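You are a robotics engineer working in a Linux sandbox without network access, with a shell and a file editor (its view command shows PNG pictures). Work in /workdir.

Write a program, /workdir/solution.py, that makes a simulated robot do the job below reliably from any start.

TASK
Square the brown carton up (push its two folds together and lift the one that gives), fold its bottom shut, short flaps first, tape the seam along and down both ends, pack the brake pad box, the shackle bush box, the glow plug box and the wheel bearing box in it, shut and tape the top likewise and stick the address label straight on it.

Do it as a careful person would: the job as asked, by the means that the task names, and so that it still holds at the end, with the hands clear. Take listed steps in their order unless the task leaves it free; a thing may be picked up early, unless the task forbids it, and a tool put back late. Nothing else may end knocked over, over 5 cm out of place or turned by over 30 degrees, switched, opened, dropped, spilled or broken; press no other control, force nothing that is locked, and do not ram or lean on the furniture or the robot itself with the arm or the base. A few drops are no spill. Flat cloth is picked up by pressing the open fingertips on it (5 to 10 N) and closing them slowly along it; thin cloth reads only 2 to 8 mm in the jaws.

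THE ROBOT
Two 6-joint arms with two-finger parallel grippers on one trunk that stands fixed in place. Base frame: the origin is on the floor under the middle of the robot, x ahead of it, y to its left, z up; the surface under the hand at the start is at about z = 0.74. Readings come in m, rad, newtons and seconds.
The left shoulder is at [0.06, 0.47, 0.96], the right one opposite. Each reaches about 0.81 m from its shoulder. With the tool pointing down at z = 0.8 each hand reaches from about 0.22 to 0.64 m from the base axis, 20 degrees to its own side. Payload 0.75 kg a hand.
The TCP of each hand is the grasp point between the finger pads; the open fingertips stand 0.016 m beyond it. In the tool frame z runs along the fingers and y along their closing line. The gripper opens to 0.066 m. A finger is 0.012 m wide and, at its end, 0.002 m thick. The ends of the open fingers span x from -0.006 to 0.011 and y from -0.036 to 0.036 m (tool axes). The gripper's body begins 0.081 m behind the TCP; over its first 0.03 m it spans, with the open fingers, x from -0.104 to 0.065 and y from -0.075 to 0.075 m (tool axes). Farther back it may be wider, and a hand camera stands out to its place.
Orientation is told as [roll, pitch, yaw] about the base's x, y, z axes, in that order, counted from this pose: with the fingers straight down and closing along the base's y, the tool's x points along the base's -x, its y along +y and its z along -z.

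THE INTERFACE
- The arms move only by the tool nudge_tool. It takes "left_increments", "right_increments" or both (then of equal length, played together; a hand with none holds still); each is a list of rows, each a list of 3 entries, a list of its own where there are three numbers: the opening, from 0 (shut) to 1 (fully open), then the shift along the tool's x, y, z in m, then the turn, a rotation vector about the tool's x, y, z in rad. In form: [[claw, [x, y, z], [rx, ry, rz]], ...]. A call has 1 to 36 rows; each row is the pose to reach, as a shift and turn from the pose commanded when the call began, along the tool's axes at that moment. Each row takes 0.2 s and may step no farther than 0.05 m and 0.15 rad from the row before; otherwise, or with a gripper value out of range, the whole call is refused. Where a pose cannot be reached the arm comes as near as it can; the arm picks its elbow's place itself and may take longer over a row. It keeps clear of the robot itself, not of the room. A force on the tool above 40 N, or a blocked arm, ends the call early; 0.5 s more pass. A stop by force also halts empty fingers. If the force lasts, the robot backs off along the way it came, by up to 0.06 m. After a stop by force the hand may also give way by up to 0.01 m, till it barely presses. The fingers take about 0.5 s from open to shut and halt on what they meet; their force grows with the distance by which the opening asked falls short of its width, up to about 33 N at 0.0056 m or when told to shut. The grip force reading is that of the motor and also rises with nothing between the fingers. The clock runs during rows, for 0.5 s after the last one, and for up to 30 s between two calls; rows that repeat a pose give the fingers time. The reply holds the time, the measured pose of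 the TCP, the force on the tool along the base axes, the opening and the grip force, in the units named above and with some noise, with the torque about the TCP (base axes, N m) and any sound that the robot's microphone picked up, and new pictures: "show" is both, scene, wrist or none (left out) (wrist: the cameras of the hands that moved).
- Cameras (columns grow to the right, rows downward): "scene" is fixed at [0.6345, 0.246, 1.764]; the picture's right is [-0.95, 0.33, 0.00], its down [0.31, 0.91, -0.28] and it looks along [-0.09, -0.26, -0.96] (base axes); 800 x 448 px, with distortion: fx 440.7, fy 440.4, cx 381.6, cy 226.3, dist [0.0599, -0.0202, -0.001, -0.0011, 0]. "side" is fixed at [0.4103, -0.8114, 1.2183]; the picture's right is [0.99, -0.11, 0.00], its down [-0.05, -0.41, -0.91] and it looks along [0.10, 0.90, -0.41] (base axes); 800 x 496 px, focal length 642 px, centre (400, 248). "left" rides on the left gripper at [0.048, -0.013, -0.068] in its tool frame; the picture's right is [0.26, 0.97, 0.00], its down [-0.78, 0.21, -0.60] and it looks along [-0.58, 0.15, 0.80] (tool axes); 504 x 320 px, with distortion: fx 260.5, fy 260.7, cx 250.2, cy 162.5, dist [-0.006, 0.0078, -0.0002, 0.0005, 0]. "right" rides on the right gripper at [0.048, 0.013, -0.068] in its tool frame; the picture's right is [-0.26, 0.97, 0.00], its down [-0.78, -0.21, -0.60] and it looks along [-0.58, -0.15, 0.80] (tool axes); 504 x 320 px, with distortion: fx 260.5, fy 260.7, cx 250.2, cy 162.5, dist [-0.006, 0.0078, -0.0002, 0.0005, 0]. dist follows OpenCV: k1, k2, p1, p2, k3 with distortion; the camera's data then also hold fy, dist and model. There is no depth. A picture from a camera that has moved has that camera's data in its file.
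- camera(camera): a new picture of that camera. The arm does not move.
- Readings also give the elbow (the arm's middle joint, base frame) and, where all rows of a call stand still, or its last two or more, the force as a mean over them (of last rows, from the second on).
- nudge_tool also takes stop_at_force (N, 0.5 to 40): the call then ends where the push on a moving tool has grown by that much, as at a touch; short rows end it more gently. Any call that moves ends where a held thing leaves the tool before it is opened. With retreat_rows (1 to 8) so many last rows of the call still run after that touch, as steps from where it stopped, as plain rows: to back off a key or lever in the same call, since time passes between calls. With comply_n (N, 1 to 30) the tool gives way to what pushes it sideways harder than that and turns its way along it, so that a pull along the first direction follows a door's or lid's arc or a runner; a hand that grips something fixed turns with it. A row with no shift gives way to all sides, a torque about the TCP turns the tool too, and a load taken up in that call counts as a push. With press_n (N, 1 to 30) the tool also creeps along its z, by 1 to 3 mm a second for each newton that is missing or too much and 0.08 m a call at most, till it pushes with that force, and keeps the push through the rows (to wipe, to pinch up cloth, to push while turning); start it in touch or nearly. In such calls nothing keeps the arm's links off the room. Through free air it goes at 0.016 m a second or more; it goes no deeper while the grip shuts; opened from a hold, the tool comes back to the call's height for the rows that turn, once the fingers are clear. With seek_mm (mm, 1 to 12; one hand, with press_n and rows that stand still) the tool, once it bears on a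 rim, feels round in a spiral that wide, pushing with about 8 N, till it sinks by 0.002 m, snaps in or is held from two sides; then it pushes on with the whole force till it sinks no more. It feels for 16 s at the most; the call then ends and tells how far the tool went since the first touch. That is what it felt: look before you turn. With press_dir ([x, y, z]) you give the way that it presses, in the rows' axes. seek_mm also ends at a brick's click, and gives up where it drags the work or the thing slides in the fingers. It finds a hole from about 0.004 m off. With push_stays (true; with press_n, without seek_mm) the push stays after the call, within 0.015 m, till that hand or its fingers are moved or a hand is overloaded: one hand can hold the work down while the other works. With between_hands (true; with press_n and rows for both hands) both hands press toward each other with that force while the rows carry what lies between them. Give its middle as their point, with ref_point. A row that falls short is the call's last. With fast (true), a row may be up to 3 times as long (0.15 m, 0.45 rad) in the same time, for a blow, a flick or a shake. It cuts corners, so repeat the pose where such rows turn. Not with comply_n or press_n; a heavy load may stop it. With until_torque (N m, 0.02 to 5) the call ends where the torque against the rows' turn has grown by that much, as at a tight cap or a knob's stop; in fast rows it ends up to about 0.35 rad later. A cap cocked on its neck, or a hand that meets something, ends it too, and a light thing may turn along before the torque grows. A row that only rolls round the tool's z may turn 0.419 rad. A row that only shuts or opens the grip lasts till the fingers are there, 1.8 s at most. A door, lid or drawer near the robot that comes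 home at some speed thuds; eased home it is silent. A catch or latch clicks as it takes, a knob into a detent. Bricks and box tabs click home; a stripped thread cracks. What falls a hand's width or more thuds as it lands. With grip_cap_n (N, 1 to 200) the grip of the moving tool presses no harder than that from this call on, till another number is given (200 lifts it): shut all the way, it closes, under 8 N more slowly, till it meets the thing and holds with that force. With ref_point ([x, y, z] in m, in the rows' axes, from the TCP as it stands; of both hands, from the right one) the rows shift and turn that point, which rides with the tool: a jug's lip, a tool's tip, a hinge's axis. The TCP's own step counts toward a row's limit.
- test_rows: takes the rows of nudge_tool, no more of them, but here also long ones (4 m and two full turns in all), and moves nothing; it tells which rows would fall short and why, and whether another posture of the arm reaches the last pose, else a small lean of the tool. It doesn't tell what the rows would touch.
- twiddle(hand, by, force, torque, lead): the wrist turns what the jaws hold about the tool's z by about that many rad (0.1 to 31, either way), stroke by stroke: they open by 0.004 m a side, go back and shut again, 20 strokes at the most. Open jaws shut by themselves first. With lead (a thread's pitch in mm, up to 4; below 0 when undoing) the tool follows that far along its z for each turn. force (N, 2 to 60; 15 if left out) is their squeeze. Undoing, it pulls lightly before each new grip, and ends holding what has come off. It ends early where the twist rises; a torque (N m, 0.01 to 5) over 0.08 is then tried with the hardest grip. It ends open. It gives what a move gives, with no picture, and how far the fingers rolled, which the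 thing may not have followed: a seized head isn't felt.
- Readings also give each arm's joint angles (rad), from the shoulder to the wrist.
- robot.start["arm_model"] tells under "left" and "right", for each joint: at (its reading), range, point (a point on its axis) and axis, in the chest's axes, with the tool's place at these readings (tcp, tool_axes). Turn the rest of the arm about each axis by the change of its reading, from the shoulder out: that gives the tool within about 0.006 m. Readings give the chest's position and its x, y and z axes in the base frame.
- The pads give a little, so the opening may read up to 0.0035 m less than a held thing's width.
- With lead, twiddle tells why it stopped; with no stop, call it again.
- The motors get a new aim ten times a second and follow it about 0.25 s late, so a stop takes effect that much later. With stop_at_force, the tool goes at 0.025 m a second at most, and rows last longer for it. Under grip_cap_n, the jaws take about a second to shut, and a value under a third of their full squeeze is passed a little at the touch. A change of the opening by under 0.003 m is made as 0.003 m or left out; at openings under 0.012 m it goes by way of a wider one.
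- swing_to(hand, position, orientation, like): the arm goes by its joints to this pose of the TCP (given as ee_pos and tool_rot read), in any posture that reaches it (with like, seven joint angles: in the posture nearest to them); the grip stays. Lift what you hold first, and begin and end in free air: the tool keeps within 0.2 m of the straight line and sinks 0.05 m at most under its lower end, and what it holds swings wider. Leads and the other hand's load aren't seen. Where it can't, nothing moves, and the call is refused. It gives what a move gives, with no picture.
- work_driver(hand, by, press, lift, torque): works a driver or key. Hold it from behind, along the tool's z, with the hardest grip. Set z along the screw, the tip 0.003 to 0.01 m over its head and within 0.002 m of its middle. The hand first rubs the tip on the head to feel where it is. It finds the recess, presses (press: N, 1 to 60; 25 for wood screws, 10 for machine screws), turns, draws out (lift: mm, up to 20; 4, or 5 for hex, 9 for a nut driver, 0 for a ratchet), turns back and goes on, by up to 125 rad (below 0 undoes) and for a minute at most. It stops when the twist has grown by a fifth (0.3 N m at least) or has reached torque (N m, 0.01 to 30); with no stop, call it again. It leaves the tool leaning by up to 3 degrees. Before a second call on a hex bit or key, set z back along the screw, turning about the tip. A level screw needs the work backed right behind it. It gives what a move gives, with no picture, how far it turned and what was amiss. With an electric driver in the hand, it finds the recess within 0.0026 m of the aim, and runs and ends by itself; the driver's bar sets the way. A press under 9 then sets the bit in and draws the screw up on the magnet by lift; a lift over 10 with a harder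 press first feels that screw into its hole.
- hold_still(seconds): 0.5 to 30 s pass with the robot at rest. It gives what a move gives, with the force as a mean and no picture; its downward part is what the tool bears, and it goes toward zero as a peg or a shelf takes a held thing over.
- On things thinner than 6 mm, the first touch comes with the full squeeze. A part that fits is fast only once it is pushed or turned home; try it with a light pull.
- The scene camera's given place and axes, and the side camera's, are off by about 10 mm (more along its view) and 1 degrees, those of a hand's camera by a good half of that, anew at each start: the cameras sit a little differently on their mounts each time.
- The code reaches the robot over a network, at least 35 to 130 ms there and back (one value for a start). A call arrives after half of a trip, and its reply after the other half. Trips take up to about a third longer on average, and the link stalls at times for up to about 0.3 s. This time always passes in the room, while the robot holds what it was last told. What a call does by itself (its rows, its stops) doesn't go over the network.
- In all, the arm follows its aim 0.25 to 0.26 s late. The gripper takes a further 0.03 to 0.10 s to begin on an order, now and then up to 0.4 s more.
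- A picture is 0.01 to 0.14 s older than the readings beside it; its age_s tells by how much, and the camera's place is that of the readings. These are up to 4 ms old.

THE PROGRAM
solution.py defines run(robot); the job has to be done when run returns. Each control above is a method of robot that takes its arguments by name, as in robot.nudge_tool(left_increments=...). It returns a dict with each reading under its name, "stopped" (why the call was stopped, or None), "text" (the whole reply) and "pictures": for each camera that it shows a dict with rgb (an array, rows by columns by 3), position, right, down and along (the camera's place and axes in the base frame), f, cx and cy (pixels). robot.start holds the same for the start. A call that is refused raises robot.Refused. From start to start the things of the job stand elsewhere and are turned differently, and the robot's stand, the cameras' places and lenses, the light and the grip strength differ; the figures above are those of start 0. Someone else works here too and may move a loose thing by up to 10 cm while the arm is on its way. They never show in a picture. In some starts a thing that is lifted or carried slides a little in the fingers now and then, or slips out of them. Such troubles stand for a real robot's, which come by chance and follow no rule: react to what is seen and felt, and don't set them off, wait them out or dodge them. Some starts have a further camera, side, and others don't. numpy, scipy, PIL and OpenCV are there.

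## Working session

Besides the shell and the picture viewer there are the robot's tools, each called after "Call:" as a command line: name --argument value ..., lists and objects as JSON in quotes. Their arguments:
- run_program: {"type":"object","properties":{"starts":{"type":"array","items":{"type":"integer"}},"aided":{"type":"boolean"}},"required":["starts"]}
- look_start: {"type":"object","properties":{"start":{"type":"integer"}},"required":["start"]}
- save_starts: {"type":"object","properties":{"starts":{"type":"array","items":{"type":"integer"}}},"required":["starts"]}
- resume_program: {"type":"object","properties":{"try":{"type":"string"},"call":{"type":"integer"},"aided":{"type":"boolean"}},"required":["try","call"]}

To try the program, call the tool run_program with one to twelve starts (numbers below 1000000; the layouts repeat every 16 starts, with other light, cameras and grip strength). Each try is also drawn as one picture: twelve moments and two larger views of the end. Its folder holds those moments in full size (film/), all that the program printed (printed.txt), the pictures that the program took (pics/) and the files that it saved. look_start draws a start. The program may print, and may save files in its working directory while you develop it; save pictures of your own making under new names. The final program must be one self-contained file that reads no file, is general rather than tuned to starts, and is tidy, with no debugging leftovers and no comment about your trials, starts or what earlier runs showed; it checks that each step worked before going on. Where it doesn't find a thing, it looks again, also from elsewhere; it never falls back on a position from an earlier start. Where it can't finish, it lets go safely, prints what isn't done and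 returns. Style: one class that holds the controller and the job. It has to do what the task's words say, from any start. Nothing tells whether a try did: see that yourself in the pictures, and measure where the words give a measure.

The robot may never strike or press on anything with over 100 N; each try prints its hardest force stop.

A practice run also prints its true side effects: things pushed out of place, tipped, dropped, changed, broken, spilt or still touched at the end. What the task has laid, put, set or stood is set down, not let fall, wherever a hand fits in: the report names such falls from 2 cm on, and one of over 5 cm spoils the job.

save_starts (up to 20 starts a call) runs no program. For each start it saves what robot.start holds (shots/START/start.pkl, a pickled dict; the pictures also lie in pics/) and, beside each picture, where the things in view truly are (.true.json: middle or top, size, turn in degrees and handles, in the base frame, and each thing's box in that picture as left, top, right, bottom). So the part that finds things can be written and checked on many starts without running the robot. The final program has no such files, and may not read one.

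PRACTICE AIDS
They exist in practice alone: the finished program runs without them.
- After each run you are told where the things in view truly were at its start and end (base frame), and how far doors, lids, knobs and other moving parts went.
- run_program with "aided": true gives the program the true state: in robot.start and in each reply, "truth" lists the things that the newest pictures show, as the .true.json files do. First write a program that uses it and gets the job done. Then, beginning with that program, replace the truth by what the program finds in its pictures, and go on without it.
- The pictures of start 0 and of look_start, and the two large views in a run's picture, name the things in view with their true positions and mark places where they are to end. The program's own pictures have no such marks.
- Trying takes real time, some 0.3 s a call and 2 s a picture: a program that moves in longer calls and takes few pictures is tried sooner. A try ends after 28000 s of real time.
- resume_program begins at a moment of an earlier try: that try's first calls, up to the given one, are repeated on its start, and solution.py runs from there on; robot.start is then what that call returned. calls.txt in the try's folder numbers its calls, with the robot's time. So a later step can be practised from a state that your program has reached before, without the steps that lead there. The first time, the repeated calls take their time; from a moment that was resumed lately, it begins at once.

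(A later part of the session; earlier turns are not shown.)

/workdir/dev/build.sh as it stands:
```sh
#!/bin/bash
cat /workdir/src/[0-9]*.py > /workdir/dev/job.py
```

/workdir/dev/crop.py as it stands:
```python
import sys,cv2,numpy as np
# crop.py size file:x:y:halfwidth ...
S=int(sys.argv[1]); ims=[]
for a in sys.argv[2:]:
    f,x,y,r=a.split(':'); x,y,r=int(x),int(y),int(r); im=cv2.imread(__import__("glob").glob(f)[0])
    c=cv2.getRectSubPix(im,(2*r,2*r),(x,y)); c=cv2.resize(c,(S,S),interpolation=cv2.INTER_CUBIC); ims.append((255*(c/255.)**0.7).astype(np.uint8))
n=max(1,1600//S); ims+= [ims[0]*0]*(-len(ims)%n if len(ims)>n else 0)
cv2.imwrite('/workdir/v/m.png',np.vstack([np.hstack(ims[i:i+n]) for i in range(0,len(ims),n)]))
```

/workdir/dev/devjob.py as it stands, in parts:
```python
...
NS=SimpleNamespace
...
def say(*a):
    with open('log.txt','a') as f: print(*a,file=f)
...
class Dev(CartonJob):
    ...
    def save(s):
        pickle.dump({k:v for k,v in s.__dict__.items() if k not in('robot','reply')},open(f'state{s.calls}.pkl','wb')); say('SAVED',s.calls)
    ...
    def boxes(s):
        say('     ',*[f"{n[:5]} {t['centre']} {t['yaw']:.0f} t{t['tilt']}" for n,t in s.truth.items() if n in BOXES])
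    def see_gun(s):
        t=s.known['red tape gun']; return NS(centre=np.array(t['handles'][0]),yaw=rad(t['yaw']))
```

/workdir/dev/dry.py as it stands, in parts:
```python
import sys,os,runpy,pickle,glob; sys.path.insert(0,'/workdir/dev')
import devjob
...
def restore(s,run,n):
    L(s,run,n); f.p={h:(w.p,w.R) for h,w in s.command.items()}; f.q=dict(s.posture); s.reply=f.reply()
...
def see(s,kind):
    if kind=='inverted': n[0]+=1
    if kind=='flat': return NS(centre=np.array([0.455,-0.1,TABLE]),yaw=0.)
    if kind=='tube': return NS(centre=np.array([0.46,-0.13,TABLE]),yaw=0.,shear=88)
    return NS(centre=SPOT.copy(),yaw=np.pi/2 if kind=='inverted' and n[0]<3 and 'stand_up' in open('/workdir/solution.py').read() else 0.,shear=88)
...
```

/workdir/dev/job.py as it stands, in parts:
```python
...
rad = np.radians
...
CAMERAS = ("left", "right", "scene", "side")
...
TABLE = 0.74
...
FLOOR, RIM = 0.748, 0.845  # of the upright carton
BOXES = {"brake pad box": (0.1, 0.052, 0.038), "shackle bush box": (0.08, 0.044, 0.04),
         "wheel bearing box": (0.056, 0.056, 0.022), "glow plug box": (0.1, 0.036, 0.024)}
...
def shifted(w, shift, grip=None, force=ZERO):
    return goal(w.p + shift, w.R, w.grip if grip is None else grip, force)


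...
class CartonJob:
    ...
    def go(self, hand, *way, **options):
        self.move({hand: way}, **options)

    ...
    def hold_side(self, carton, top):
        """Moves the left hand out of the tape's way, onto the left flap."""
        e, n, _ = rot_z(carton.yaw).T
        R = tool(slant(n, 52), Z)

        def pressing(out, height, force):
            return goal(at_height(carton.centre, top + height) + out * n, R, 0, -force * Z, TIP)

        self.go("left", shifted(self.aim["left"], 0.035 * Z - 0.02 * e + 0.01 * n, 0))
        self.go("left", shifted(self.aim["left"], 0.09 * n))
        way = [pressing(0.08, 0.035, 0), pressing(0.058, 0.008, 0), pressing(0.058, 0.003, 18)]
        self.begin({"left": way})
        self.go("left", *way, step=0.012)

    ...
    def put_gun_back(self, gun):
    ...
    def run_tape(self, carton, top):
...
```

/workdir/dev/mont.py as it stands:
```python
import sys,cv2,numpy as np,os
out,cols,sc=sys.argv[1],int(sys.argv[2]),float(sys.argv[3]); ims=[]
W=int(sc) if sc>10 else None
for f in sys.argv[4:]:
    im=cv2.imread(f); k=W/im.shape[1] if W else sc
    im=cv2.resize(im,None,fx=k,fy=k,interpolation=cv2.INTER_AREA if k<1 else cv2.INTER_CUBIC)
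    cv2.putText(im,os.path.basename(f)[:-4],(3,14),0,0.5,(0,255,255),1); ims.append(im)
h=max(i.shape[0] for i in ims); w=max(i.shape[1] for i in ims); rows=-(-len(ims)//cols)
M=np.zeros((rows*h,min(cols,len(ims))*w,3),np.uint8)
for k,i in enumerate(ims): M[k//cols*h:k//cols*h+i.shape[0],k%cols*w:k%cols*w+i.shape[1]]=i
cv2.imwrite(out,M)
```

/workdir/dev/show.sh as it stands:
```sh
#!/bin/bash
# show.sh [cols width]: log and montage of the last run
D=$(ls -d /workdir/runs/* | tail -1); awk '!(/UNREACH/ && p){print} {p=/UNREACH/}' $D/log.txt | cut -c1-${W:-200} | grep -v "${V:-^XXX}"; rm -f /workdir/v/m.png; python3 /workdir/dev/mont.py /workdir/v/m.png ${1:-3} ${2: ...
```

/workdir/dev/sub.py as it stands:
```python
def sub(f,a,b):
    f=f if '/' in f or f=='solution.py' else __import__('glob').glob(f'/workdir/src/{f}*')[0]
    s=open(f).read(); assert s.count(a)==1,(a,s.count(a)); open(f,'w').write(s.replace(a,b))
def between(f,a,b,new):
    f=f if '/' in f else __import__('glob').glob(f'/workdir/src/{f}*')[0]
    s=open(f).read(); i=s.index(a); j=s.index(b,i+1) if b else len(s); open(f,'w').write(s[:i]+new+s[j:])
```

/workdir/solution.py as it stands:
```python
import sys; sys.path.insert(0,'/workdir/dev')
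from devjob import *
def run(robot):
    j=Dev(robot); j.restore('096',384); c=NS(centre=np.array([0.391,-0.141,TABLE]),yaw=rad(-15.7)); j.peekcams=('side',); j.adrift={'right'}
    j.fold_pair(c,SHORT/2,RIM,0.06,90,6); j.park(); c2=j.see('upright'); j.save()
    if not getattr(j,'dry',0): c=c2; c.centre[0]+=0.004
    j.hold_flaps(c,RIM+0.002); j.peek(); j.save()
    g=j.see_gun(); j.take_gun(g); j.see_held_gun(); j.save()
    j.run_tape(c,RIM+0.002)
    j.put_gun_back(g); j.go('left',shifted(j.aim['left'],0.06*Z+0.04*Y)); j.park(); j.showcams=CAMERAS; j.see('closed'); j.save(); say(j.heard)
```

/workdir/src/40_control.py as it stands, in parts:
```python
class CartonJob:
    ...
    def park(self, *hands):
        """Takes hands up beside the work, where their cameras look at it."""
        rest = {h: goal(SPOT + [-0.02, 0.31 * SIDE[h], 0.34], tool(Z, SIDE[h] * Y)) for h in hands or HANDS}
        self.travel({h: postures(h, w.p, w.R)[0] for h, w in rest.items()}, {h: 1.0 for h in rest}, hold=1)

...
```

```bash
cd /workdir; V="park\|brake\|take_gun\|put_gun" W=170 bash dev/show.sh 5 380
```

```text
387 t745 fold_pair l:[0.443,0.046,0.961] e[-1,-3,-2] F[-3,1,1] o0.000 r:[0.337,-0.33,0.961] e[0,0,-1] F[4,0,0] o0.000
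388 t746 fold_pair l:[0.44,0.025,0.887] e[2,-4,0] F[2,0,2] o0.000 r:[0.341,-0.309,0.886] e[-2,2,-1] F[1,-1,2] o0.000
389 t751 fold_pair l:[0.403,-0.112,0.858] e[2,-6,0] F[3,-3,6] o0.000 r:[0.38,-0.172,0.859] e[-1,4,1] F[-2,1,7] o0.000
     carton [ 0.401 -0.129  0.792] long [-0.97  0.24 -0.  ] up [-0. -0.  1.] shear 88.7 bb=90 fb=90 rb=90 bt=90 ft=87 lt=90 rt=90 res 0.001
391 t753 fold_pair l:[0.415,-0.063,0.923] e[2,-2,2] F[8,-9,-1] o0.000 r:[0.366,-0.222,0.92] e[-3,-1,-1] F[4,2,-2] o0.000
     carton [ 0.401 -0.129  0.792] long [-0.97  0.24 -0.  ] up [-0. -0.  1.] shear 88.7 bt=40 ft=35 rt=87 res 0.001
SAVED 397
398 t766 hold_flaps l:[0.382,-0.123,0.945] e[1,-2,0] F[-3,11,-1] o0.066
399 t769 hold_flaps l:[0.382,-0.125,0.858] e[0,-4,1] F[-2,6,23] o0.066
     carton [ 0.401 -0.129  0.792] long [-0.97  0.25 -0.  ] up [-0.  0.  1.] shear 88.7 fb=90 rb=90 bt=90 ft=90 lt=90 rt=90 res 0.001
SAVED 400
     roller [ 0.556 -0.442  0.943] gz [ 0.77 -0.01  0.64] lean 40 in tool [0.138 0.036 0.15 ] d 50.0 gx.y 0.004 hp [-0.014  0.002 -0.029]
SAVED 408
409 t789 run_tape r:[0.411,-0.37,1.062] e[0,0,-2] F[6,1,-3] o0.022
410 t793 run_tape r:[0.59,-0.164,1.004] e[-2,4,-1] F[-12,-4,-7] o0.022
     carton [ 0.401 -0.129  0.792] long [-0.97  0.25 -0.  ] up [-0.  0.  1.] shear 88.7 fb=90 bt=90 ft=90 lt=90 rt=90 res 0.001
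     
     roller [ 0.536 -0.161  0.804] gz [-0.24 -0.97 -0.  ] lean -5 in tool [0.138 0.035 0.15 ] d 50.3 gx.y 0.004 hp [-0.012  0.001 -0.031]
SAVED 411
412 t795 run_tape r:[0.57,-0.156,1.0] e[-7,9,-5] F[17,3,-3] o0.023 heard: rip
     carton [ 0.401 -0.129  0.792] long [-0.97  0.25 -0.  ] up [-0.  0.  1.] shear 88.7 fb=90 bt=90 ft=90 lt=90 rt=90 res 0.001
     
     roller [ 0.522 -0.154  0.798] gz [-0.25 -0.97 -0.  ] lean -4 in tool [0.14  0.021 0.152] d 50.4 gx.y -0.066 hp [-0.011  0.003 -0.03 ]
414 t798 run_tape r:[0.534,-0.143,1.071] e[-11,13,-1] F[9,4,-2] o0.022 heard: rip
     carton [ 0.401 -0.129  0.792] long [-0.97  0.25 -0.  ] up [-0.  0.  1.] shear 88.7 fb=90 bt=90 ft=90 lt=90 rt=90 res 0.001
     
     roller [ 0.502 -0.148  0.864] gz [-0.2  -0.98 -0.  ] lean 1 in tool [0.145 0.033 0.147] d 49.4 gx.y -0.007 hp [-0.01   0.001 -0.03 ]
416 t802 run_tape r:[0.471,-0.136,1.064] e[-4,2,-1] F[5,3,7] o0.022 heard: rip
     carton [ 0.401 -0.129  0.792] long [-0.97  0.25 -0.  ] up [-0.  0.  1.] shear 88.7 fb=90 bt=90 ft=90 lt=90 rt=90 res 0.001
     
     roller [ 0.475 -0.148  0.856] gz [-0.25 -0.97 -0.  ] lean 11 in tool [0.141 0.033 0.149] d 49.6 gx.y -0.005 hp [-0.011  0.001 -0.03 ]
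418 t804 run_tape r:[0.441,-0.129,1.063] e[-3,1,-1] F[5,1,8] o0.022 heard: rip
     carton [ 0.401 -0.129  0.792] long [-0.97  0.25 -0.  ] up [-0.  0.  1.] shear 88.7 fb=90 bt=90 ft=90 lt=90 rt=90 res 0.001
     
     roller [ 0.455 -0.144  0.856] gz [-0.25 -0.97 -0.  ] lean 14 in tool [0.141 0.032 0.15 ] d 49.9 gx.y -0.012 hp [-0.011  0.001 -0.03 ]
420 t805 hold_side l:[0.37,-0.105,0.856] e[6,2,-35] F[13,-32,-14] o0.000 heard: rip
421 t807 hold_side l:[0.391,-0.022,0.896] e[4,-2,5] F[3,-7,-2] o0.000
423 t820 hold_side l:[0.429,-0.038,0.891] e[1,-2,3] F[-8,6,1] o0.000
424 t823 hold_side l:[0.426,-0.062,0.857] e[2,-4,1] F[-4,3,20] o0.000
SAVED 424
426 t831 run_tape r:[0.175,-0.067,1.015] e[-7,-2,-14] F[1,-1,-1] o0.022
     carton [ 0.388 -0.066  0.792] long [-0.82  0.57 -0.  ] up [-0. -0.  1.] shear 88.7 fb=90 bt=90 ft=90 lt=90 rt=90 res 0.001
     
     roller [ 0.267 -0.121  0.838] gz [-0.33 -0.94  0.05] lean 40 in tool [0.15  0.034 0.138] d 45.9 gx.y 0.009 hp [-0.014 -0.001 -0.031]
428 t834 run_tape r:[0.122,-0.048,1.015] e[-2,2,0] F[2,-5,-4] o0.022
     carton [ 0.388 -0.066  0.792] long [-0.82  0.57 -0.  ] up [-0. -0.  1.] shear 88.7 fb=90 bt=90 ft=90 lt=90 rt=90 res 0.001
     
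     roller [ 0.245 -0.104  0.86 ] gz [-0.29 -0.96  0.04] lean 50 in tool [0.149 0.033 0.138] d 46.2 gx.y 0.003 hp [-0.013 -0.001 -0.031]
430 t836 run_tape r:[0.165,-0.061,0.974] e[19,-6,-3] F[-2,1,-1] o0.022
     carton [ 0.388 -0.066  0.792] long [-0.82  0.57 -0.  ] up [-0. -0.  1.] shear 88.7 fb=90 bt=90 ft=90 lt=90 rt=90 res 0.001
     
     roller [ 0.297 -0.135  0.834] gz [-0.34 -0.94  0.09] lean 56 in tool [0.152 0.036 0.135] d 45.0 gx.y 0.021 hp [-0.014 -0.002 -0.031]
432 t838 run_tape r:[0.166,-0.064,0.944] e[21,-9,-3] F[0,1,-2] o0.022
     carton [ 0.388 -0.066  0.792] long [-0.82  0.57 -0.  ] up [-0. -0.  1.] shear 88.7 fb=90 bt=90 ft=90 lt=90 rt=90 res 0.001
     
     roller [ 0.299 -0.14   0.806] gz [-0.36 -0.93  0.09] lean 56 in tool [0.153 0.036 0.134] d 44.4 gx.y 0.022 hp [-0.014 -0.002 -0.03 ]
SAVED 433
434 t840 run_tape r:[0.195,-0.071,0.97] e[18,-8,-5] F[-2,3,-7] o0.022
     carton [ 0.388 -0.066  0.792] long [-0.82  0.57 -0.  ] up [-0. -0.  1.] shear 88.7 fb=90 bt=90 ft=90 lt=90 rt=90 res 0.001
     
     roller [ 0.294 -0.14   0.802] gz [-0.33 -0.94  0.12] lean 44 in tool [0.154 0.04  0.131] d 43.5 gx.y 0.034 hp [-0.015 -0.001 -0.03 ]
436 t842 run_tape r:[0.225,-0.08,0.986] e[17,-9,-5] F[-2,-2,-8] o0.022
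     carton [ 0.388 -0.066  0.792] long [-0.82  0.57 -0.  ] up [-0. -0.  1.] shear 88.7 fb=90 bt=90 ft=90 lt=90 rt=90 res 0.001
     
     roller [ 0.296 -0.144  0.803] gz [-0.32 -0.94  0.14] lean 35 in tool [0.156 0.039 0.13 ] d 42.8 gx.y 0.029 hp [-0.015 -0.001 -0.03 ]
438 t847 run_tape r:[0.193,-0.068,1.079] e[0,0,-1] F[0,0,-8] o0.022
     carton [ 0.388 -0.066  0.792] long [-0.82  0.57 -0.  ] up [-0. -0.  1.] shear 88.7 fb=90 bt=90 ft=90 lt=90 rt=90 res 0.001
     
     roller [ 0.223 -0.115  0.88 ] gz [-0.29 -0.95  0.12] lean 22 in tool [0.157 0.038 0.129] d 42.6 gx.y 0.029 hp [-0.015 -0.002 -0.03 ]
446 t866 run l:[0.425,-0.021,0.917] e[2,-3,1] F[6,-7,-1] o0.000
     carton [ 0.388 -0.066  0.792] long [-0.82  0.57 -0.  ] up [-0. -0.  1.] shear 88.7 bt=90 ft=90 lt=90 rt=90 res 0.001
SAVED 452
heard: ripheard: ripheard: ripheard: ripheard: rip, rip, rip, rip, ripheard: ripheard: ripheard: snapheard: ripheard: ripheard: ripheard: ripheard: ripheard: snap
```

View /workdir/v/m.png

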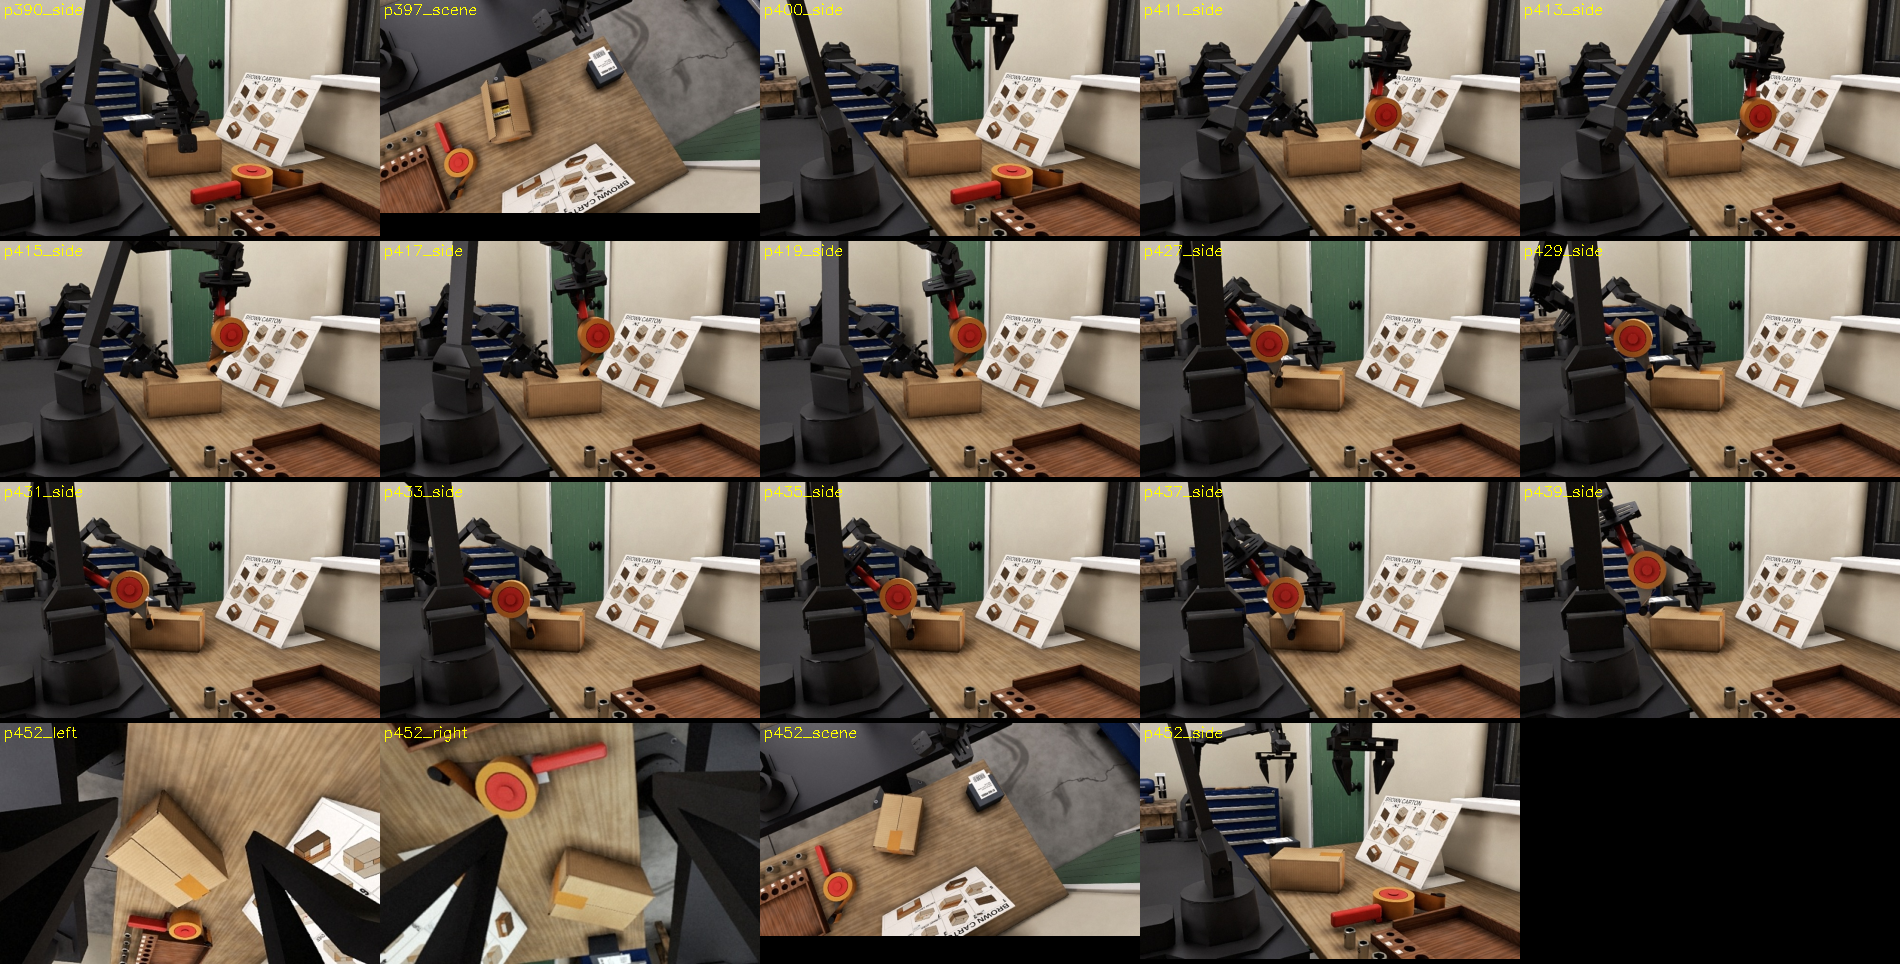

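```bash
cd /workdir; sed -n '/^41[89] \|^42[0-6] /p' runs/097_start12/calls.txt | cut -c1-260; TR=l python3 dev/dry.py v 2>&1 | grep -B14 -A12 "hold_flaps\|hold_side" | cut -c1-75 | grep -v "^ *$"| awk '!/^row/ || NR%2' | head -60; python3 dev/crop.py 800 runs/097_start12/p419_side.jpg:370:260:130 runs/097_start12/p400_side.jpg:370:260:130
```

```text
418 803.7 s nudge_tool
419 803.8 s camera
420 805.4 s nudge_tool
421 806.7 s nudge_tool
422 814.5 s nudge_tool
423 820.3 s nudge_tool
424 822.8 s nudge_tool
425 830.6 s nudge_tool
426 831.4 s nudge_tool
row [0.409 0.026 1.022] [ 1.03  0.59  0.89 -0.36  1.43 -1.46] roller [0.586
row [0.409 0.001 1.012] [ 1.07  0.64  0.84 -0.42  1.38 -1.56] roller [0.597
row [ 0.406 -0.024  1.003] [ 1.11  0.7   0.8  -0.47  1.34 -1.65] roller [ 0
row [ 0.401 -0.049  0.993] [ 1.14  0.76  0.75 -0.52  1.29 -1.75] roller [ 0
row [ 0.394 -0.074  0.983] [ 1.18  0.81  0.71 -0.58  1.25 -1.84] roller [ 0
row [ 0.384 -0.099  0.973] [ 1.22  0.87  0.66 -0.63  1.2  -1.94] roller [ 0
row [ 0.372 -0.123  0.963] [ 1.26  0.92  0.62 -0.68  1.16 -2.04] roller [ 0
393 t28 hold_flaps l:[0.367,-0.138,0.959] e[-1,-4,14] F[0,0,0] o0.066 
row [ 0.364 -0.132  0.936] [ 1.28  0.96  0.65 -0.72  1.11 -2.05] roller [ 0
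row [ 0.364 -0.132  0.908] [ 1.28  0.97  0.71 -0.74  1.05 -1.99] roller [ 0
row [ 0.363 -0.131  0.88 ] [ 1.28  1.    0.75 -0.76  1.01 -1.95] roller [ 0
row [ 0.36  -0.126  0.847] [ 1.28  1.03  0.78 -0.76  0.99 -1.92] roller [ 0
row [ 0.356 -0.12   0.815] [ 1.28  1.07  0.8  -0.76  0.97 -1.89] roller [ 0
394 t30 hold_flaps l:[0.358,-0.123,0.815] e[-10,10,-41] F[0,0,0] o0.066 
395 t34 take_gun r:[0.411,-0.401,0.85] e[0,1,1] F[0,0,0] o0.050 
396 t36 take_gun r:[0.411,-0.401,0.77] e[0,1,1] F[0,0,0] o0.050 
397 t38 take_gun r:[0.411,-0.401,0.77] e[0,1,1] F[0,0,0] o0.000 
398 t41 take_gun r:[0.528,-0.405,0.99] e[5,-2,24] F[0,0,0] o0.000 
399 t43 take_gun r:[0.528,-0.405,0.99] e[5,-2,24] F[0,0,0] o0.000 
400 t44 take_gun r:[0.422,-0.395,1.113] e[-1,1,17] F[0,0,0] o0.000 
401 t48 run_tape r:[0.391,-0.382,1.075] e[1,0,12] F[0,0,0] o0.000 
402 t52 run_tape r:[0.578,-0.181,1.024] e[1,5,20] F[0,0,0] o0.000 
403 t53 run_tape r:[0.539,-0.153,1.029] e[-22,28,25] F[0,0,0] o0.000 
404 t56 run_tape r:[0.515,-0.159,1.1] e[-14,14,28] F[0,0,0] o0.000 
405 t59 run_tape r:[0.451,-0.149,1.066] e[-9,5,2] F[0,0,0] o0.000 
406 t61 run_tape r:[0.421,-0.141,1.064] e[-9,4,0] F[0,0,0] o0.000 
row [ 0.354 -0.123  0.869] [ 1.29  0.96  0.86 -0.78  0.96 -1.88] roller [ 0
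row [ 0.351 -0.12   0.901] [ 1.29  0.88  0.91 -0.8   0.97 -1.87] roller [ 0
407 t62 hold_side l:[0.35,-0.122,0.918] e[-1,-3,26] F[0,0,0] o0.000 
row [ 0.37  -0.059  0.913] [ 1.23  0.65  1.31 -0.91  0.8  -1.74] roller [ 0
408 t63 hold_side l:[0.379,-0.033,0.912] e[3,-1,21] F[0,0,0] o0.000 
row [ 0.381 -0.027  0.896] [ 1.18  0.61  1.42 -0.89  0.75 -1.6 ] roller [ 0
row [ 0.383 -0.023  0.89 ] [ 1.16  0.62  1.41 -0.84  0.76 -1.5 ] roller [ 0
row [ 0.385 -0.02   0.884] [ 1.15  0.63  1.4  -0.78  0.77 -1.4 ] roller [ 0
row [ 0.386 -0.016  0.879] [ 1.14  0.63  1.39 -0.72  0.78 -1.3 ] roller [ 0
row [ 0.387 -0.013  0.873] [ 1.12  0.64  1.38 -0.66  0.78 -1.21] roller [ 0
row [ 0.388 -0.01   0.868] [ 1.11  0.65  1.37 -0.6   0.79 -1.11] roller [0.
--
row [ 0.386 -0.025  0.848] [0.87 0.77 1.18 0.47 0.93 0.65] roller [ 0.242 -
row [ 0.387 -0.028  0.852] [0.85 0.77 1.17 0.53 0.94 0.75] roller [ 0.238 -
row [ 0.389 -0.031  0.856] [0.84 0.78 1.16 0.59 0.95 0.85] roller [ 0.237 -
row [ 0.392 -0.035  0.86 ] [0.83 0.79 1.15 0.65 0.96 0.95] roller [ 0.239 -
row [ 0.394 -0.038  0.865] [0.81 0.79 1.14 0.71 0.97 1.04] roller [ 0.246 -
row [ 0.401 -0.043  0.877] [0.78 0.8  1.12 0.82 0.98 1.24] roller [ 0.268 -
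row [ 0.41  -0.048  0.891] [0.76 0.82 1.1  0.94 1.   1.44] roller [ 0.303 -
410 t76 hold_side l:[0.422,-0.052,0.901] e[5,-3,13] F[0,0,0] o0.000 
row [ 0.41  -0.061  0.889] [0.76 0.85 1.07 1.01 0.99 1.53] roller [ 0.318 -
row [ 0.406 -0.075  0.871] [0.79 0.91 1.02 1.01 0.96 1.54] roller [ 0.314 -
row [ 0.403 -0.07   0.851] [0.79 0.93 1.04 1.   0.96 1.52] roller [ 0.309 -
row [ 0.4   -0.064  0.83 ] [0.79 0.95 1.05 0.98 0.96 1.52] roller [ 0.304 -
411 t79 hold_side l:[0.404,-0.063,0.823] e[-7,8,-33] F[0,0,0] o0.000 
413 t87 run_tape r:[0.163,-0.068,1.026] e[-6,3,-1] F[0,0,0] o0.000 
414 t89 run_tape r:[0.109,-0.049,1.029] e[-4,7,15] F[0,0,0] o0.000 
415 t92 run_tape r:[0.156,-0.066,0.984] e[23,-4,7] F[0,0,0] o0.000 
416 t93 run_tape r:[0.156,-0.066,0.952] e[22,-5,5] F[0,0,0] o0.000 
417 t95 run_tape r:[0.186,-0.076,0.985] e[20,-6,12] F[0,0,0] o0.000 
418 t97 run_tape r:[0.217,-0.081,1.01] e[21,-2,19] F[0,0,0] o0.000 
```

View /workdir/v/m.png

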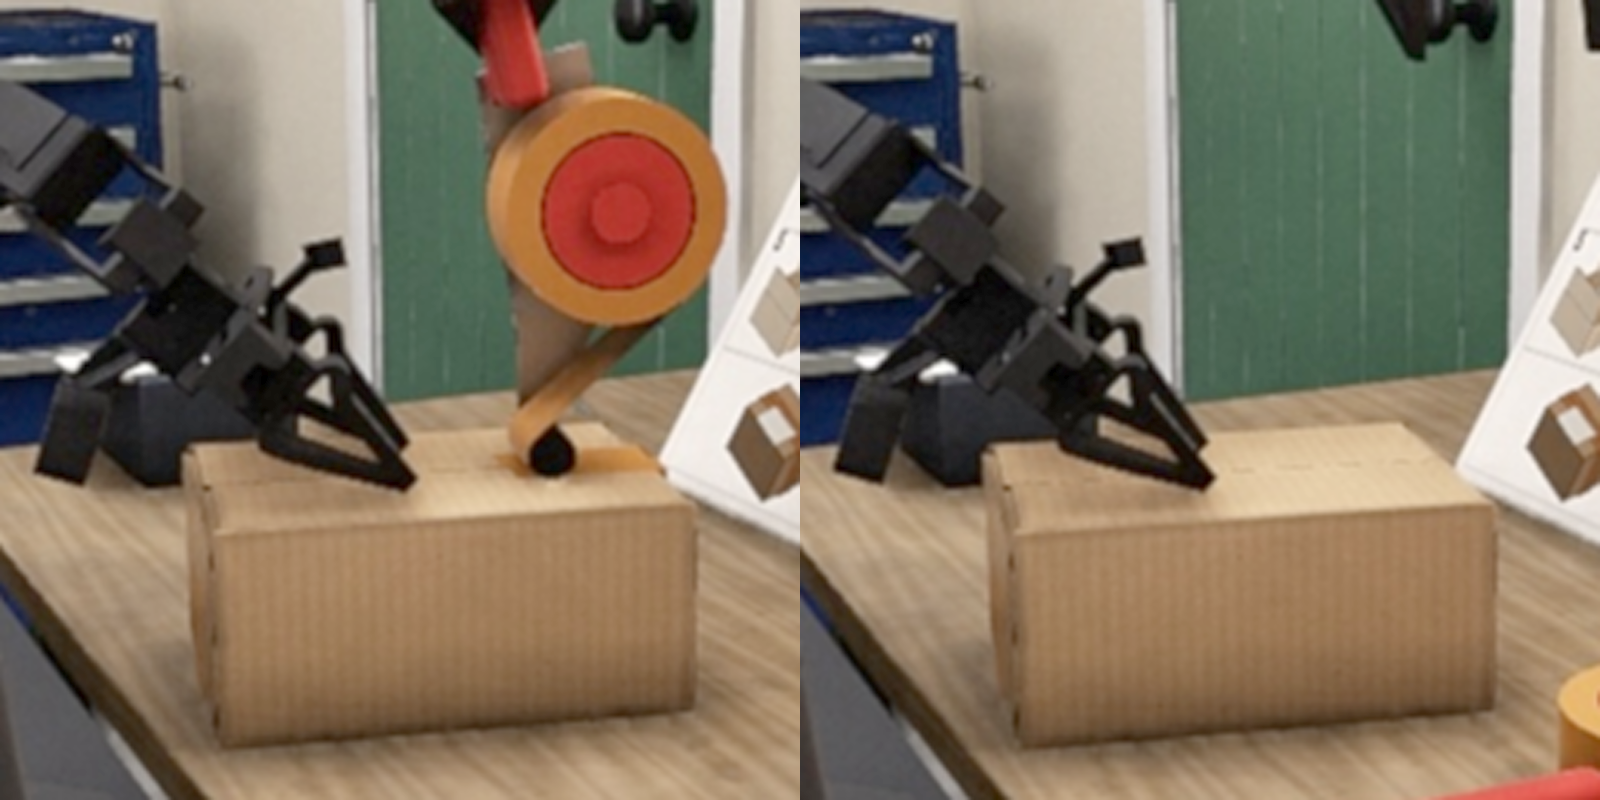

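```bash
cd /workdir; python3 - <<'E'
import sys; sys.path.insert(0,'dev')
from sub import *
sub('64',"""        self.go("left", shifted(self.aim["left"], 0.035 * Z - 0.02 * e + 0.01 * n, 0))
        self.go("left", shifted(self.aim["left"], 0.09 * n))
""","""        self.go("left", shifted(self.aim["left"], 0.035 * Z - 0.02 * e))
        self.go("left", shifted(self.aim["left"], 0.1 * n, 0))
""")
sub('dev/devjob.py',"        say('     ',*[f","        if any(n in BOXES for n in s.truth): say('     ',*[f")
E
cat > solution.py <<'E'
import sys; sys.path.insert(0,'/workdir/dev')
from devjob import *
def run(robot):
    j=Dev(robot); j.restore('097',408); c=NS(centre=np.array([0.405,-0.129,TABLE]),yaw=rad(-14.2)); j.peekcams=('side',); j.heard=''
    g=j.see_gun(); g=NS(centre=np.array([0.37,-0.402,0.769]),yaw=0)
    j.run_tape(c,RIM+0.002)
    j.put_gun_back(g); j.go('left',shifted(j.aim['left'],0.06*Z+0.04*Y)); j.park(); j.showcams=CAMERAS; j.see('closed'); j.save(); say(j.heard)
E
bash dev/build.sh; python3 dev/dry.py
```

```text
dry ok 82
```

Call:
resume_program --try "097_start12" --call 408 --aided true

```text
start 12: the program ran to its end; ended at 874 s after 44 calls; force stops 0; side effects: none; picture: runs/098_start12/film.png
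truly, at the start (base frame, m): brown carton middle [0.455, -0.025, 0.742], turned -90.0 degrees; brake pad box middle [0.33, 0.177, 0.759], turned -94.0 degrees; brown carton inside top [0.41, -0.025, 0.818], turned -90.0 degrees; shackle bush box middle [0.678, 0.224, 0.76], turned 68.0 degrees; glow plug box middle [0.415, 0.177, 0.752], turned -91.0 degrees; wheel bearing box middle [0.542, 0.268, 0.751], turned 94.0 degrees; address label middle [0.39, 0.317, 0.815], turned -90.0 degrees; brown carton front bottom flap middle [0.366, -0.025, 0.742], turned to 0.0 degrees (shut 90.0, open 0.0); brown carton left bottom flap middle [0.37, 0.01, 0.748], turned to 0.0 degrees (shut 90.0, open 0.0); brown carton back bottom flap middle [0.366, -0.175, 0.751], turned to 0.0 degrees (shut 90.0, open 0.0); brown carton left wall middle [0.455, 0.01, 0.748], turned to 2.0 degrees (shut 90.0, open 0.0); brown carton back wall middle [0.455, -0.175, 0.751], turned to 178.0 degrees (shut 90.0, open 0.0); brown carton right bottom flap middle [0.37, -0.21, 0.744], turned to -0.0 degrees (shut 90.0, open 0.0); brown carton right wall middle [0.455, -0.21, 0.744], turned to 2.0 degrees (shut 90.0, open 0.0); brown carton left top flap middle [0.54, 0.01, 0.748], turned to 0.0 degrees (shut 90.0, open 0.0); brown carton front top flap middle [0.544, -0.025, 0.742], turned to 0.0 degrees (shut 90.0, open 0.0)
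truly, at the end (base frame, m): brown carton middle [0.384, -0.204, 0.792], turned 166.0 degrees; address label middle [0.39, 0.317, 0.815], turned -90.0 degrees; seventeen millimetre socket middle [0.317, -0.479, 0.76], turned -90.0 degrees; fifteen millimetre socket middle [0.317, -0.535, 0.76], turned -90.0 degrees; red tape gun middle [0.464, -0.387, 0.769], turned -2.0 degrees; label feeder middle [0.416, 0.317, 0.777], turned -90.0 degrees; nineteen millimetre socket middle [0.317, -0.591, 0.761], turned -90.0 degrees; brown carton back top flap middle [0.409, -0.091, 0.843], turned to 90.3 degrees (shut 90.0, open 0.0); brown carton front top flap middle [0.393, -0.167, 0.843], turned to 90.2 degrees (shut 90.0, open 0.0); brown carton back wall middle [0.418, -0.054, 0.792], turned to 91.3 degrees (shut 90.0, open 0.0); brown carton right top flap middle [0.33, -0.111, 0.839], turned to 90.0 degrees (shut 90.0, open 0.0); thirteen millimetre socket middle [0.317, -0.647, 0.759], turned -90.0 degrees; call-out tray middle [0.502, -0.627, 0.76], turned -90.0 degrees; brown carton left top flap middle [0.472, -0.148, 0.839], turned to 90.0 degrees (shut 90.0, open 0.0); brown carton right wall middle [0.293, -0.102, 0.792], turned to 88.7 degrees (shut 90.0, open 0.0); twenty-two millimetre socket middle [0.317, -0.703, 0.762], turned -90.0 degrees
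truly, parts that move: brown carton front bottom flap turns from 90 (shut) to 0 (open) degrees: 0 at the start, 0 to 90 on the way, 90 at the end; brown carton left bottom flap turns from 90 (shut) to 0 (open) degrees: 0 at the start, 0 to 89.7 on the way, 89.7 at the end; brown carton back bottom flap turns from 90 (shut) to 0 (open) degrees: 0 at the start, 0 to 90 on the way, 90 at the end; brown carton left wall turns from 90 (shut) to 0 (open) degrees: 2 at the start, 2 to 88.7 on the way, 88.7 at the end; brown carton back wall turns from 90 (shut) to 0 (open) degrees: 178 at the start, 91.3 to 178 on the way, 91.3 at the end; brown carton right bottom flap turns from 90 (shut) to 0 (open) degrees: -0 at the start, -0 to 89.7 on the way, 89.7 at the end; brown carton right wall turns from 90 (shut) to 0 (open) degrees: 2 at the start, 2 to 88.7 on the way, 88.7 at the end; brown carton left top flap turns from 90 (shut) to 0 (open) degrees: 0 at the start, 0 to 90.3 on the way, 90 at the end
```

```bash
cd /workdir; V="park\|brake\|take_gun\|put_gun" W=130 bash dev/show.sh 5 380 | tail -38
```

```text
     roller [ 0.5   -0.147  0.866] gz [-0.21 -0.98 -0.  ] lean 1 in tool [0.143 0.034 0.147] d 49.4 gx.y -0.002 hp [-0.011  0.001 
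416 t802 run_tape r:[0.471,-0.136,1.064] e[-4,2,-1] F[6,2,7] o0.022 heard: rip
     carton [ 0.401 -0.129  0.792] long [-0.97  0.25 -0.  ] up [-0.  0.  1.] shear 88.7 fb=90 lb=90 rb=90 bt=90 ft=90 lt=90 rt=90 
     roller [ 0.475 -0.148  0.856] gz [-0.25 -0.97 -0.  ] lean 11 in tool [0.141 0.033 0.149] d 49.8 gx.y -0.006 hp [-0.011  0.001
418 t804 run_tape r:[0.442,-0.129,1.063] e[-2,1,-1] F[4,2,8] o0.022 heard: rip
     carton [ 0.401 -0.129  0.792] long [-0.97  0.25 -0.  ] up [-0.  0.  1.] shear 88.7 fb=90 lb=90 rb=90 bt=90 ft=90 lt=90 rt=90 
     roller [ 0.453 -0.144  0.856] gz [-0.23 -0.97 -0.  ] lean 13 in tool [0.142 0.033 0.149] d 50.0 gx.y -0.006 hp [-0.01   0.002
420 t806 hold_side l:[0.363,-0.12,0.892] e[1,-3,0] F[4,-12,-2] o0.066
421 t807 hold_side l:[0.39,-0.023,0.893] e[3,-4,1] F[3,-7,-2] o0.000
423 t821 hold_side l:[0.43,-0.038,0.891] e[1,-2,3] F[-6,6,1] o0.000
424 t823 hold_side l:[0.425,-0.062,0.857] e[2,-4,1] F[-5,4,21] o0.000
SAVED 424
426 t832 run_tape r:[0.179,-0.067,1.021] e[-2,-3,-7] F[1,-3,4] o0.022
     carton [ 0.401 -0.129  0.792] long [-0.97  0.24 -0.  ] up [-0.  0.  1.] shear 88.7 lb=90 rb=90 bt=90 ft=90 lt=90 rt=90 res 0.
     roller [ 0.293 -0.113  0.855] gz [-0.28 -0.96  0.  ] lean 46 in tool [0.142 0.02  0.149] d 49.7 gx.y -0.066 hp [-0.011  0.002
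428 t834 run_tape r:[0.121,-0.048,1.015] e[-3,2,0] F[2,-5,-3] o0.022
     carton [ 0.401 -0.129  0.792] long [-0.97  0.24 -0.  ] up [-0.  0.  1.] shear 88.7 lb=90 rb=90 bt=90 ft=90 lt=90 rt=90 res 0.
     roller [ 0.248 -0.091  0.858] gz [-0.23 -0.97 -0.  ] lean 49 in tool [0.14  0.034 0.148] d 50.2 gx.y 0.010 hp [-0.01  -0.001 
430 t837 run_tape r:[0.142,-0.05,0.982] e[-4,5,4] F[-12,1,4] o0.022 heard: rip
     carton [ 0.401 -0.129  0.792] long [-0.97  0.24 -0.  ] up [-0. -0.  1.] shear 88.7 lb=90 rb=90 bt=90 ft=90 lt=90 rt=90 res 0.
     roller [ 0.276 -0.105  0.836] gz [-0.26 -0.96  0.04] lean 54 in tool [0.146 0.042 0.138] d 46.9 gx.y 0.047 hp [-0.013 -0.002 
432 t838 run_tape r:[0.134,-0.041,0.968] e[-12,14,21] F[-15,7,15] o0.022
     carton [ 0.401 -0.129  0.792] long [-0.97  0.24 -0.  ] up [-0. -0.  1.] shear 88.7 lb=90 rb=90 bt=90 ft=90 lt=90 rt=90 res 0.
     roller [ 0.277 -0.105  0.836] gz [-0.3  -0.95  0.05] lean 59 in tool [0.16  0.031 0.125] d 41.0 gx.y -0.008 hp [-0.017  0.   
SAVED 433
434 t840 run_tape r:[0.163,-0.05,1.0] e[-14,13,26] F[-14,3,12] o0.022
     carton [ 0.401 -0.129  0.792] long [-0.97  0.24 -0.  ] up [-0. -0.  1.] shear 88.7 lb=90 rb=90 bt=90 ft=90 lt=90 rt=90 res 0.
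     roller [ 0.275 -0.105  0.837] gz [-0.27 -0.96  0.07] lean 46 in tool [0.16  0.034 0.124] d 40.7 gx.y 0.005 hp [-0.018 -0.    
436 t842 run_tape r:[0.198,-0.056,1.024] e[-11,15,33] F[-11,4,14] o0.022
     carton [ 0.401 -0.129  0.792] long [-0.97  0.24 -0.  ] up [-0. -0.  1.] shear 88.7 lb=90 rb=90 bt=90 ft=90 lt=90 rt=90 res 0.
     roller [ 0.275 -0.104  0.841] gz [-0.25 -0.96  0.09] lean 35 in tool [0.161 0.038 0.121] d 39.9 gx.y 0.022 hp [-0.019 -0.001 
438 t847 run_tape r:[0.193,-0.067,1.078] e[-1,0,-1] F[0,1,-8] o0.022
     carton [ 0.401 -0.129  0.792] long [-0.97  0.25 -0.  ] up [-0.  0.  1.] shear 88.7 lb=90 rb=90 bt=90 ft=90 lt=90 rt=90 res 0.
     roller [ 0.225 -0.105  0.88 ] gz [-0.26 -0.96  0.09] lean 21 in tool [0.151 0.038 0.134] d 45.1 gx.y 0.026 hp [-0.015 -0.001 
446 t867 run l:[0.425,-0.02,0.917] e[2,-2,1] F[6,-7,-2] o0.000
     carton [ 0.401 -0.129  0.792] long [-0.97  0.24 -0.  ] up [-0. -0.  1.] shear 88.7 bt=90 ft=90 lt=90 rt=90 res 0.001
SAVED 452
heard: ripheard: rip, ripheard: ripheard: ripheard: rip, rip, rip, rip, rip, ripheard: ripheard: snap
```

View /workdir/v/m.png

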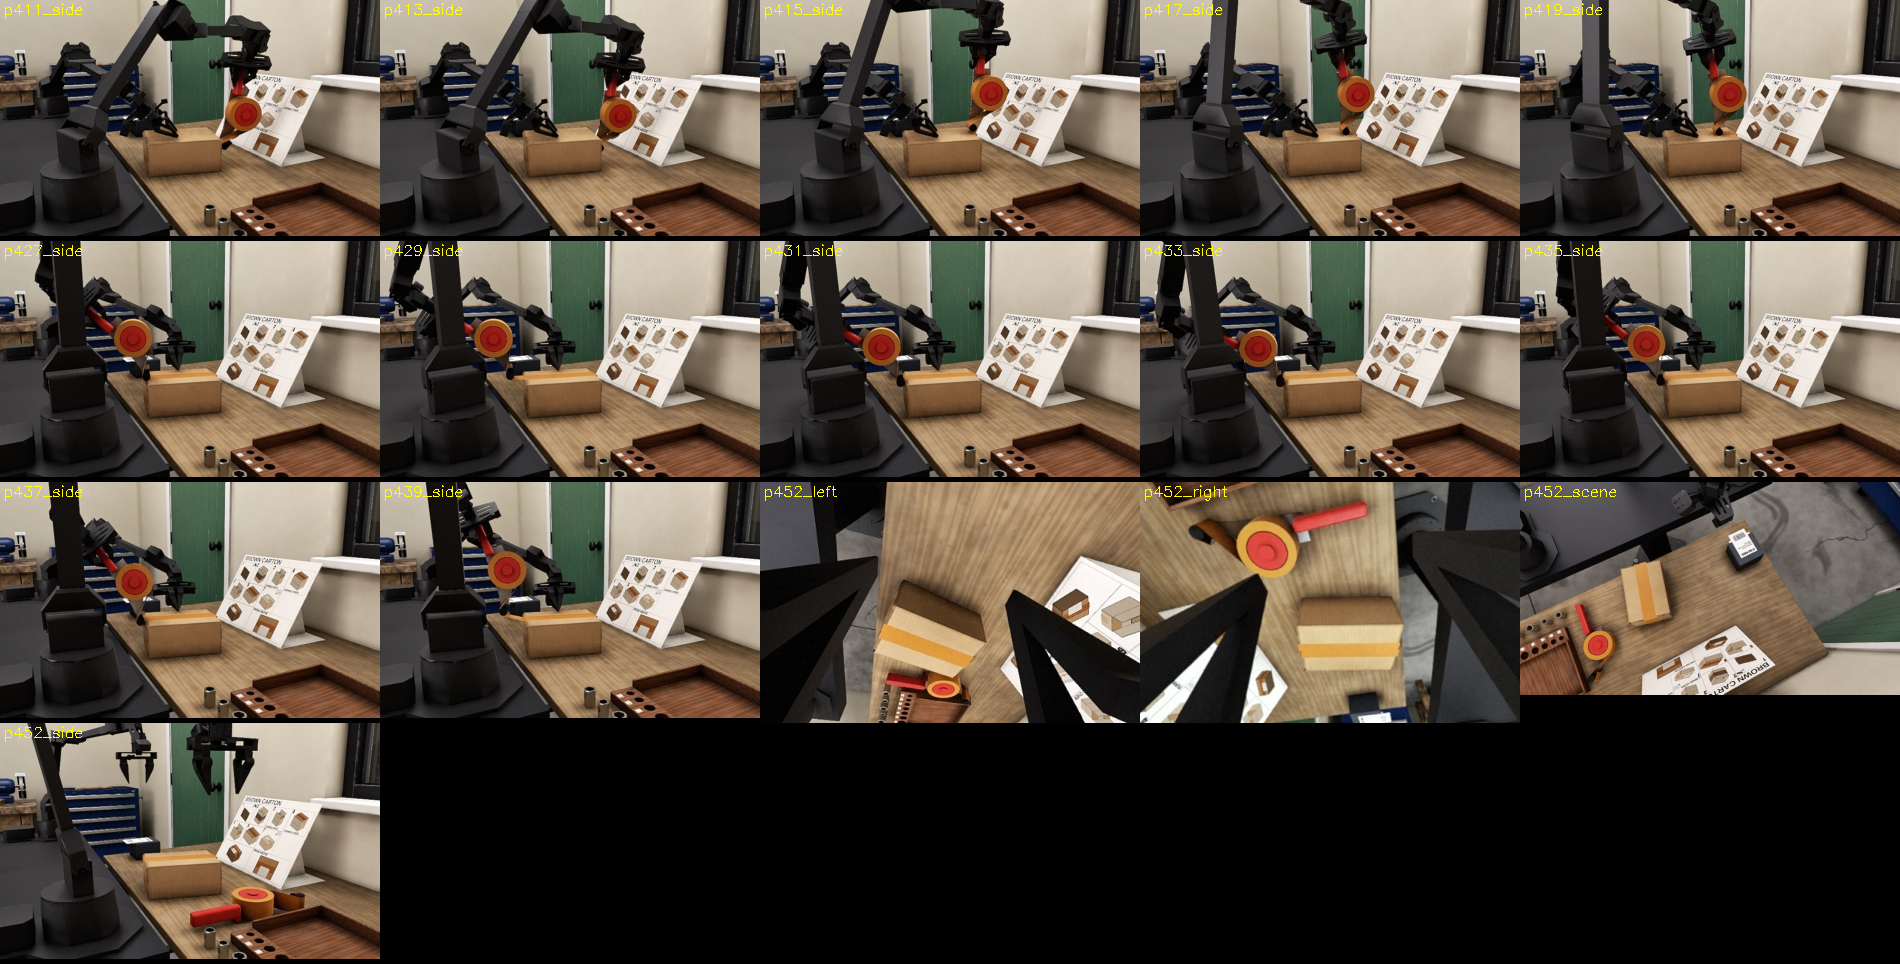

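```bash
cd /workdir; grep -v "^ *$\|carton \[" runs/089_start12/log.txt | cut -c1-140 | tail -24; python3 dev/crop.py 530 runs/098_start12/p42[79]_side.jpg:310:270:60 runs/098_start12/p429_side.jpg:310:270:60 runs/098_start12/p431_side.jpg:310:270:60 runs/098_start12/p433_side.jpg:310:270:60 runs/098_start12/p437_side.jpg:310:270:60 runs/098_start12/p439_side.jpg:310:270:60
```

```text
     roller [ 0.279 -0.124  0.929] gz [-0.26 -0.97  0.  ] lean 47 in tool [0.129 0.017 0.159] d 53.0 gx.y -0.082 hp [-0.013  0.003 -0.031]
171 t315 run_tape r:[0.102,-0.068,1.086] e[-3,1,1] F[3,-4,-6] o0.022
     roller [ 0.23  -0.106  0.93 ] gz [-0.23 -0.97 -0.  ] lean 49 in tool [0.128 0.033 0.158] d 53.0 gx.y 0.008 hp [-0.013 -0.002 -0.03 ]
173 t317 run_tape r:[0.129,-0.075,1.05] e[3,-1,2] F[-8,4,-2] o0.022 heard: rip
     roller [ 0.258 -0.118  0.896] gz [-0.24 -0.97  0.02] lean 50 in tool [0.127 0.051 0.153] d 52.3 gx.y 0.100 hp [-0.013 -0.005 -0.029]
175 t319 run_tape r:[0.132,-0.076,1.006] e[6,-2,0] F[-8,3,1] o0.023 heard: rip
     roller [ 0.259 -0.123  0.852] gz [-0.26 -0.97  0.03] lean 50 in tool [0.129 0.051 0.151] d 51.7 gx.y 0.096 hp [-0.014 -0.004 -0.03 ]
SAVED 176
177 t322 run_tape r:[0.164,-0.083,1.032] e[6,-1,-1] F[-5,1,-8] o0.023 heard: snap
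     roller [ 0.256 -0.122  0.853] gz [-0.27 -0.96  0.03] lean 38 in tool [0.128 0.055 0.151] d 51.5 gx.y 0.117 hp [-0.014 -0.005 -0.029]
179 t324 run_tape r:[0.19,-0.088,1.055] e[1,1,5] F[-9,2,-3] o0.023
     roller [ 0.252 -0.117  0.861] gz [-0.24 -0.97  0.04] lean 28 in tool [0.13  0.054 0.149] d 50.8 gx.y 0.108 hp [-0.015 -0.004 -0.029]
181 t329 run_tape r:[0.172,-0.085,1.147] e[-1,0,-4] F[-1,0,-8] o0.023
     roller [ 0.198 -0.103  0.944] gz [-0.22 -0.98  0.02] lean 17 in tool [0.127 0.051 0.154] d 53.0 gx.y 0.096 hp [-0.012 -0.005 -0.03 ]
SAVED 183
184 t336 put_gun_back r:[0.418,-0.393,1.095] e[-1,0,-1] F[-5,0,-10] o0.022
185 t337 put_gun_back r:[0.519,-0.398,0.967] e[0,-1,1] F[-7,-1,-6] o0.022
186 t339 put_gun_back r:[0.519,-0.398,0.926] e[0,0,0] F[0,1,-2] o0.023
187 t343 put_gun_back r:[0.409,-0.401,0.774] e[2,-1,5] F[-2,-2,14] o0.022
188 t345 put_gun_back r:[0.407,-0.4,0.769] e[0,0,0] F[2,-1,2] o0.050
189 t346 put_gun_back r:[0.41,-0.398,0.888] e[3,2,-1] F[0,0,-4] o0.050
190 t348 run l:[0.405,-0.028,0.99] e[1,0,2] F[6,-6,0] o0.000
192 t355 park l:[0.364,0.175,1.08] e[-1,0,0] F[6,-5,2] o0.066 r:[0.366,-0.443,1.081] e[1,2,1] F[0,0,-3] o0.066
SAVED 193
```

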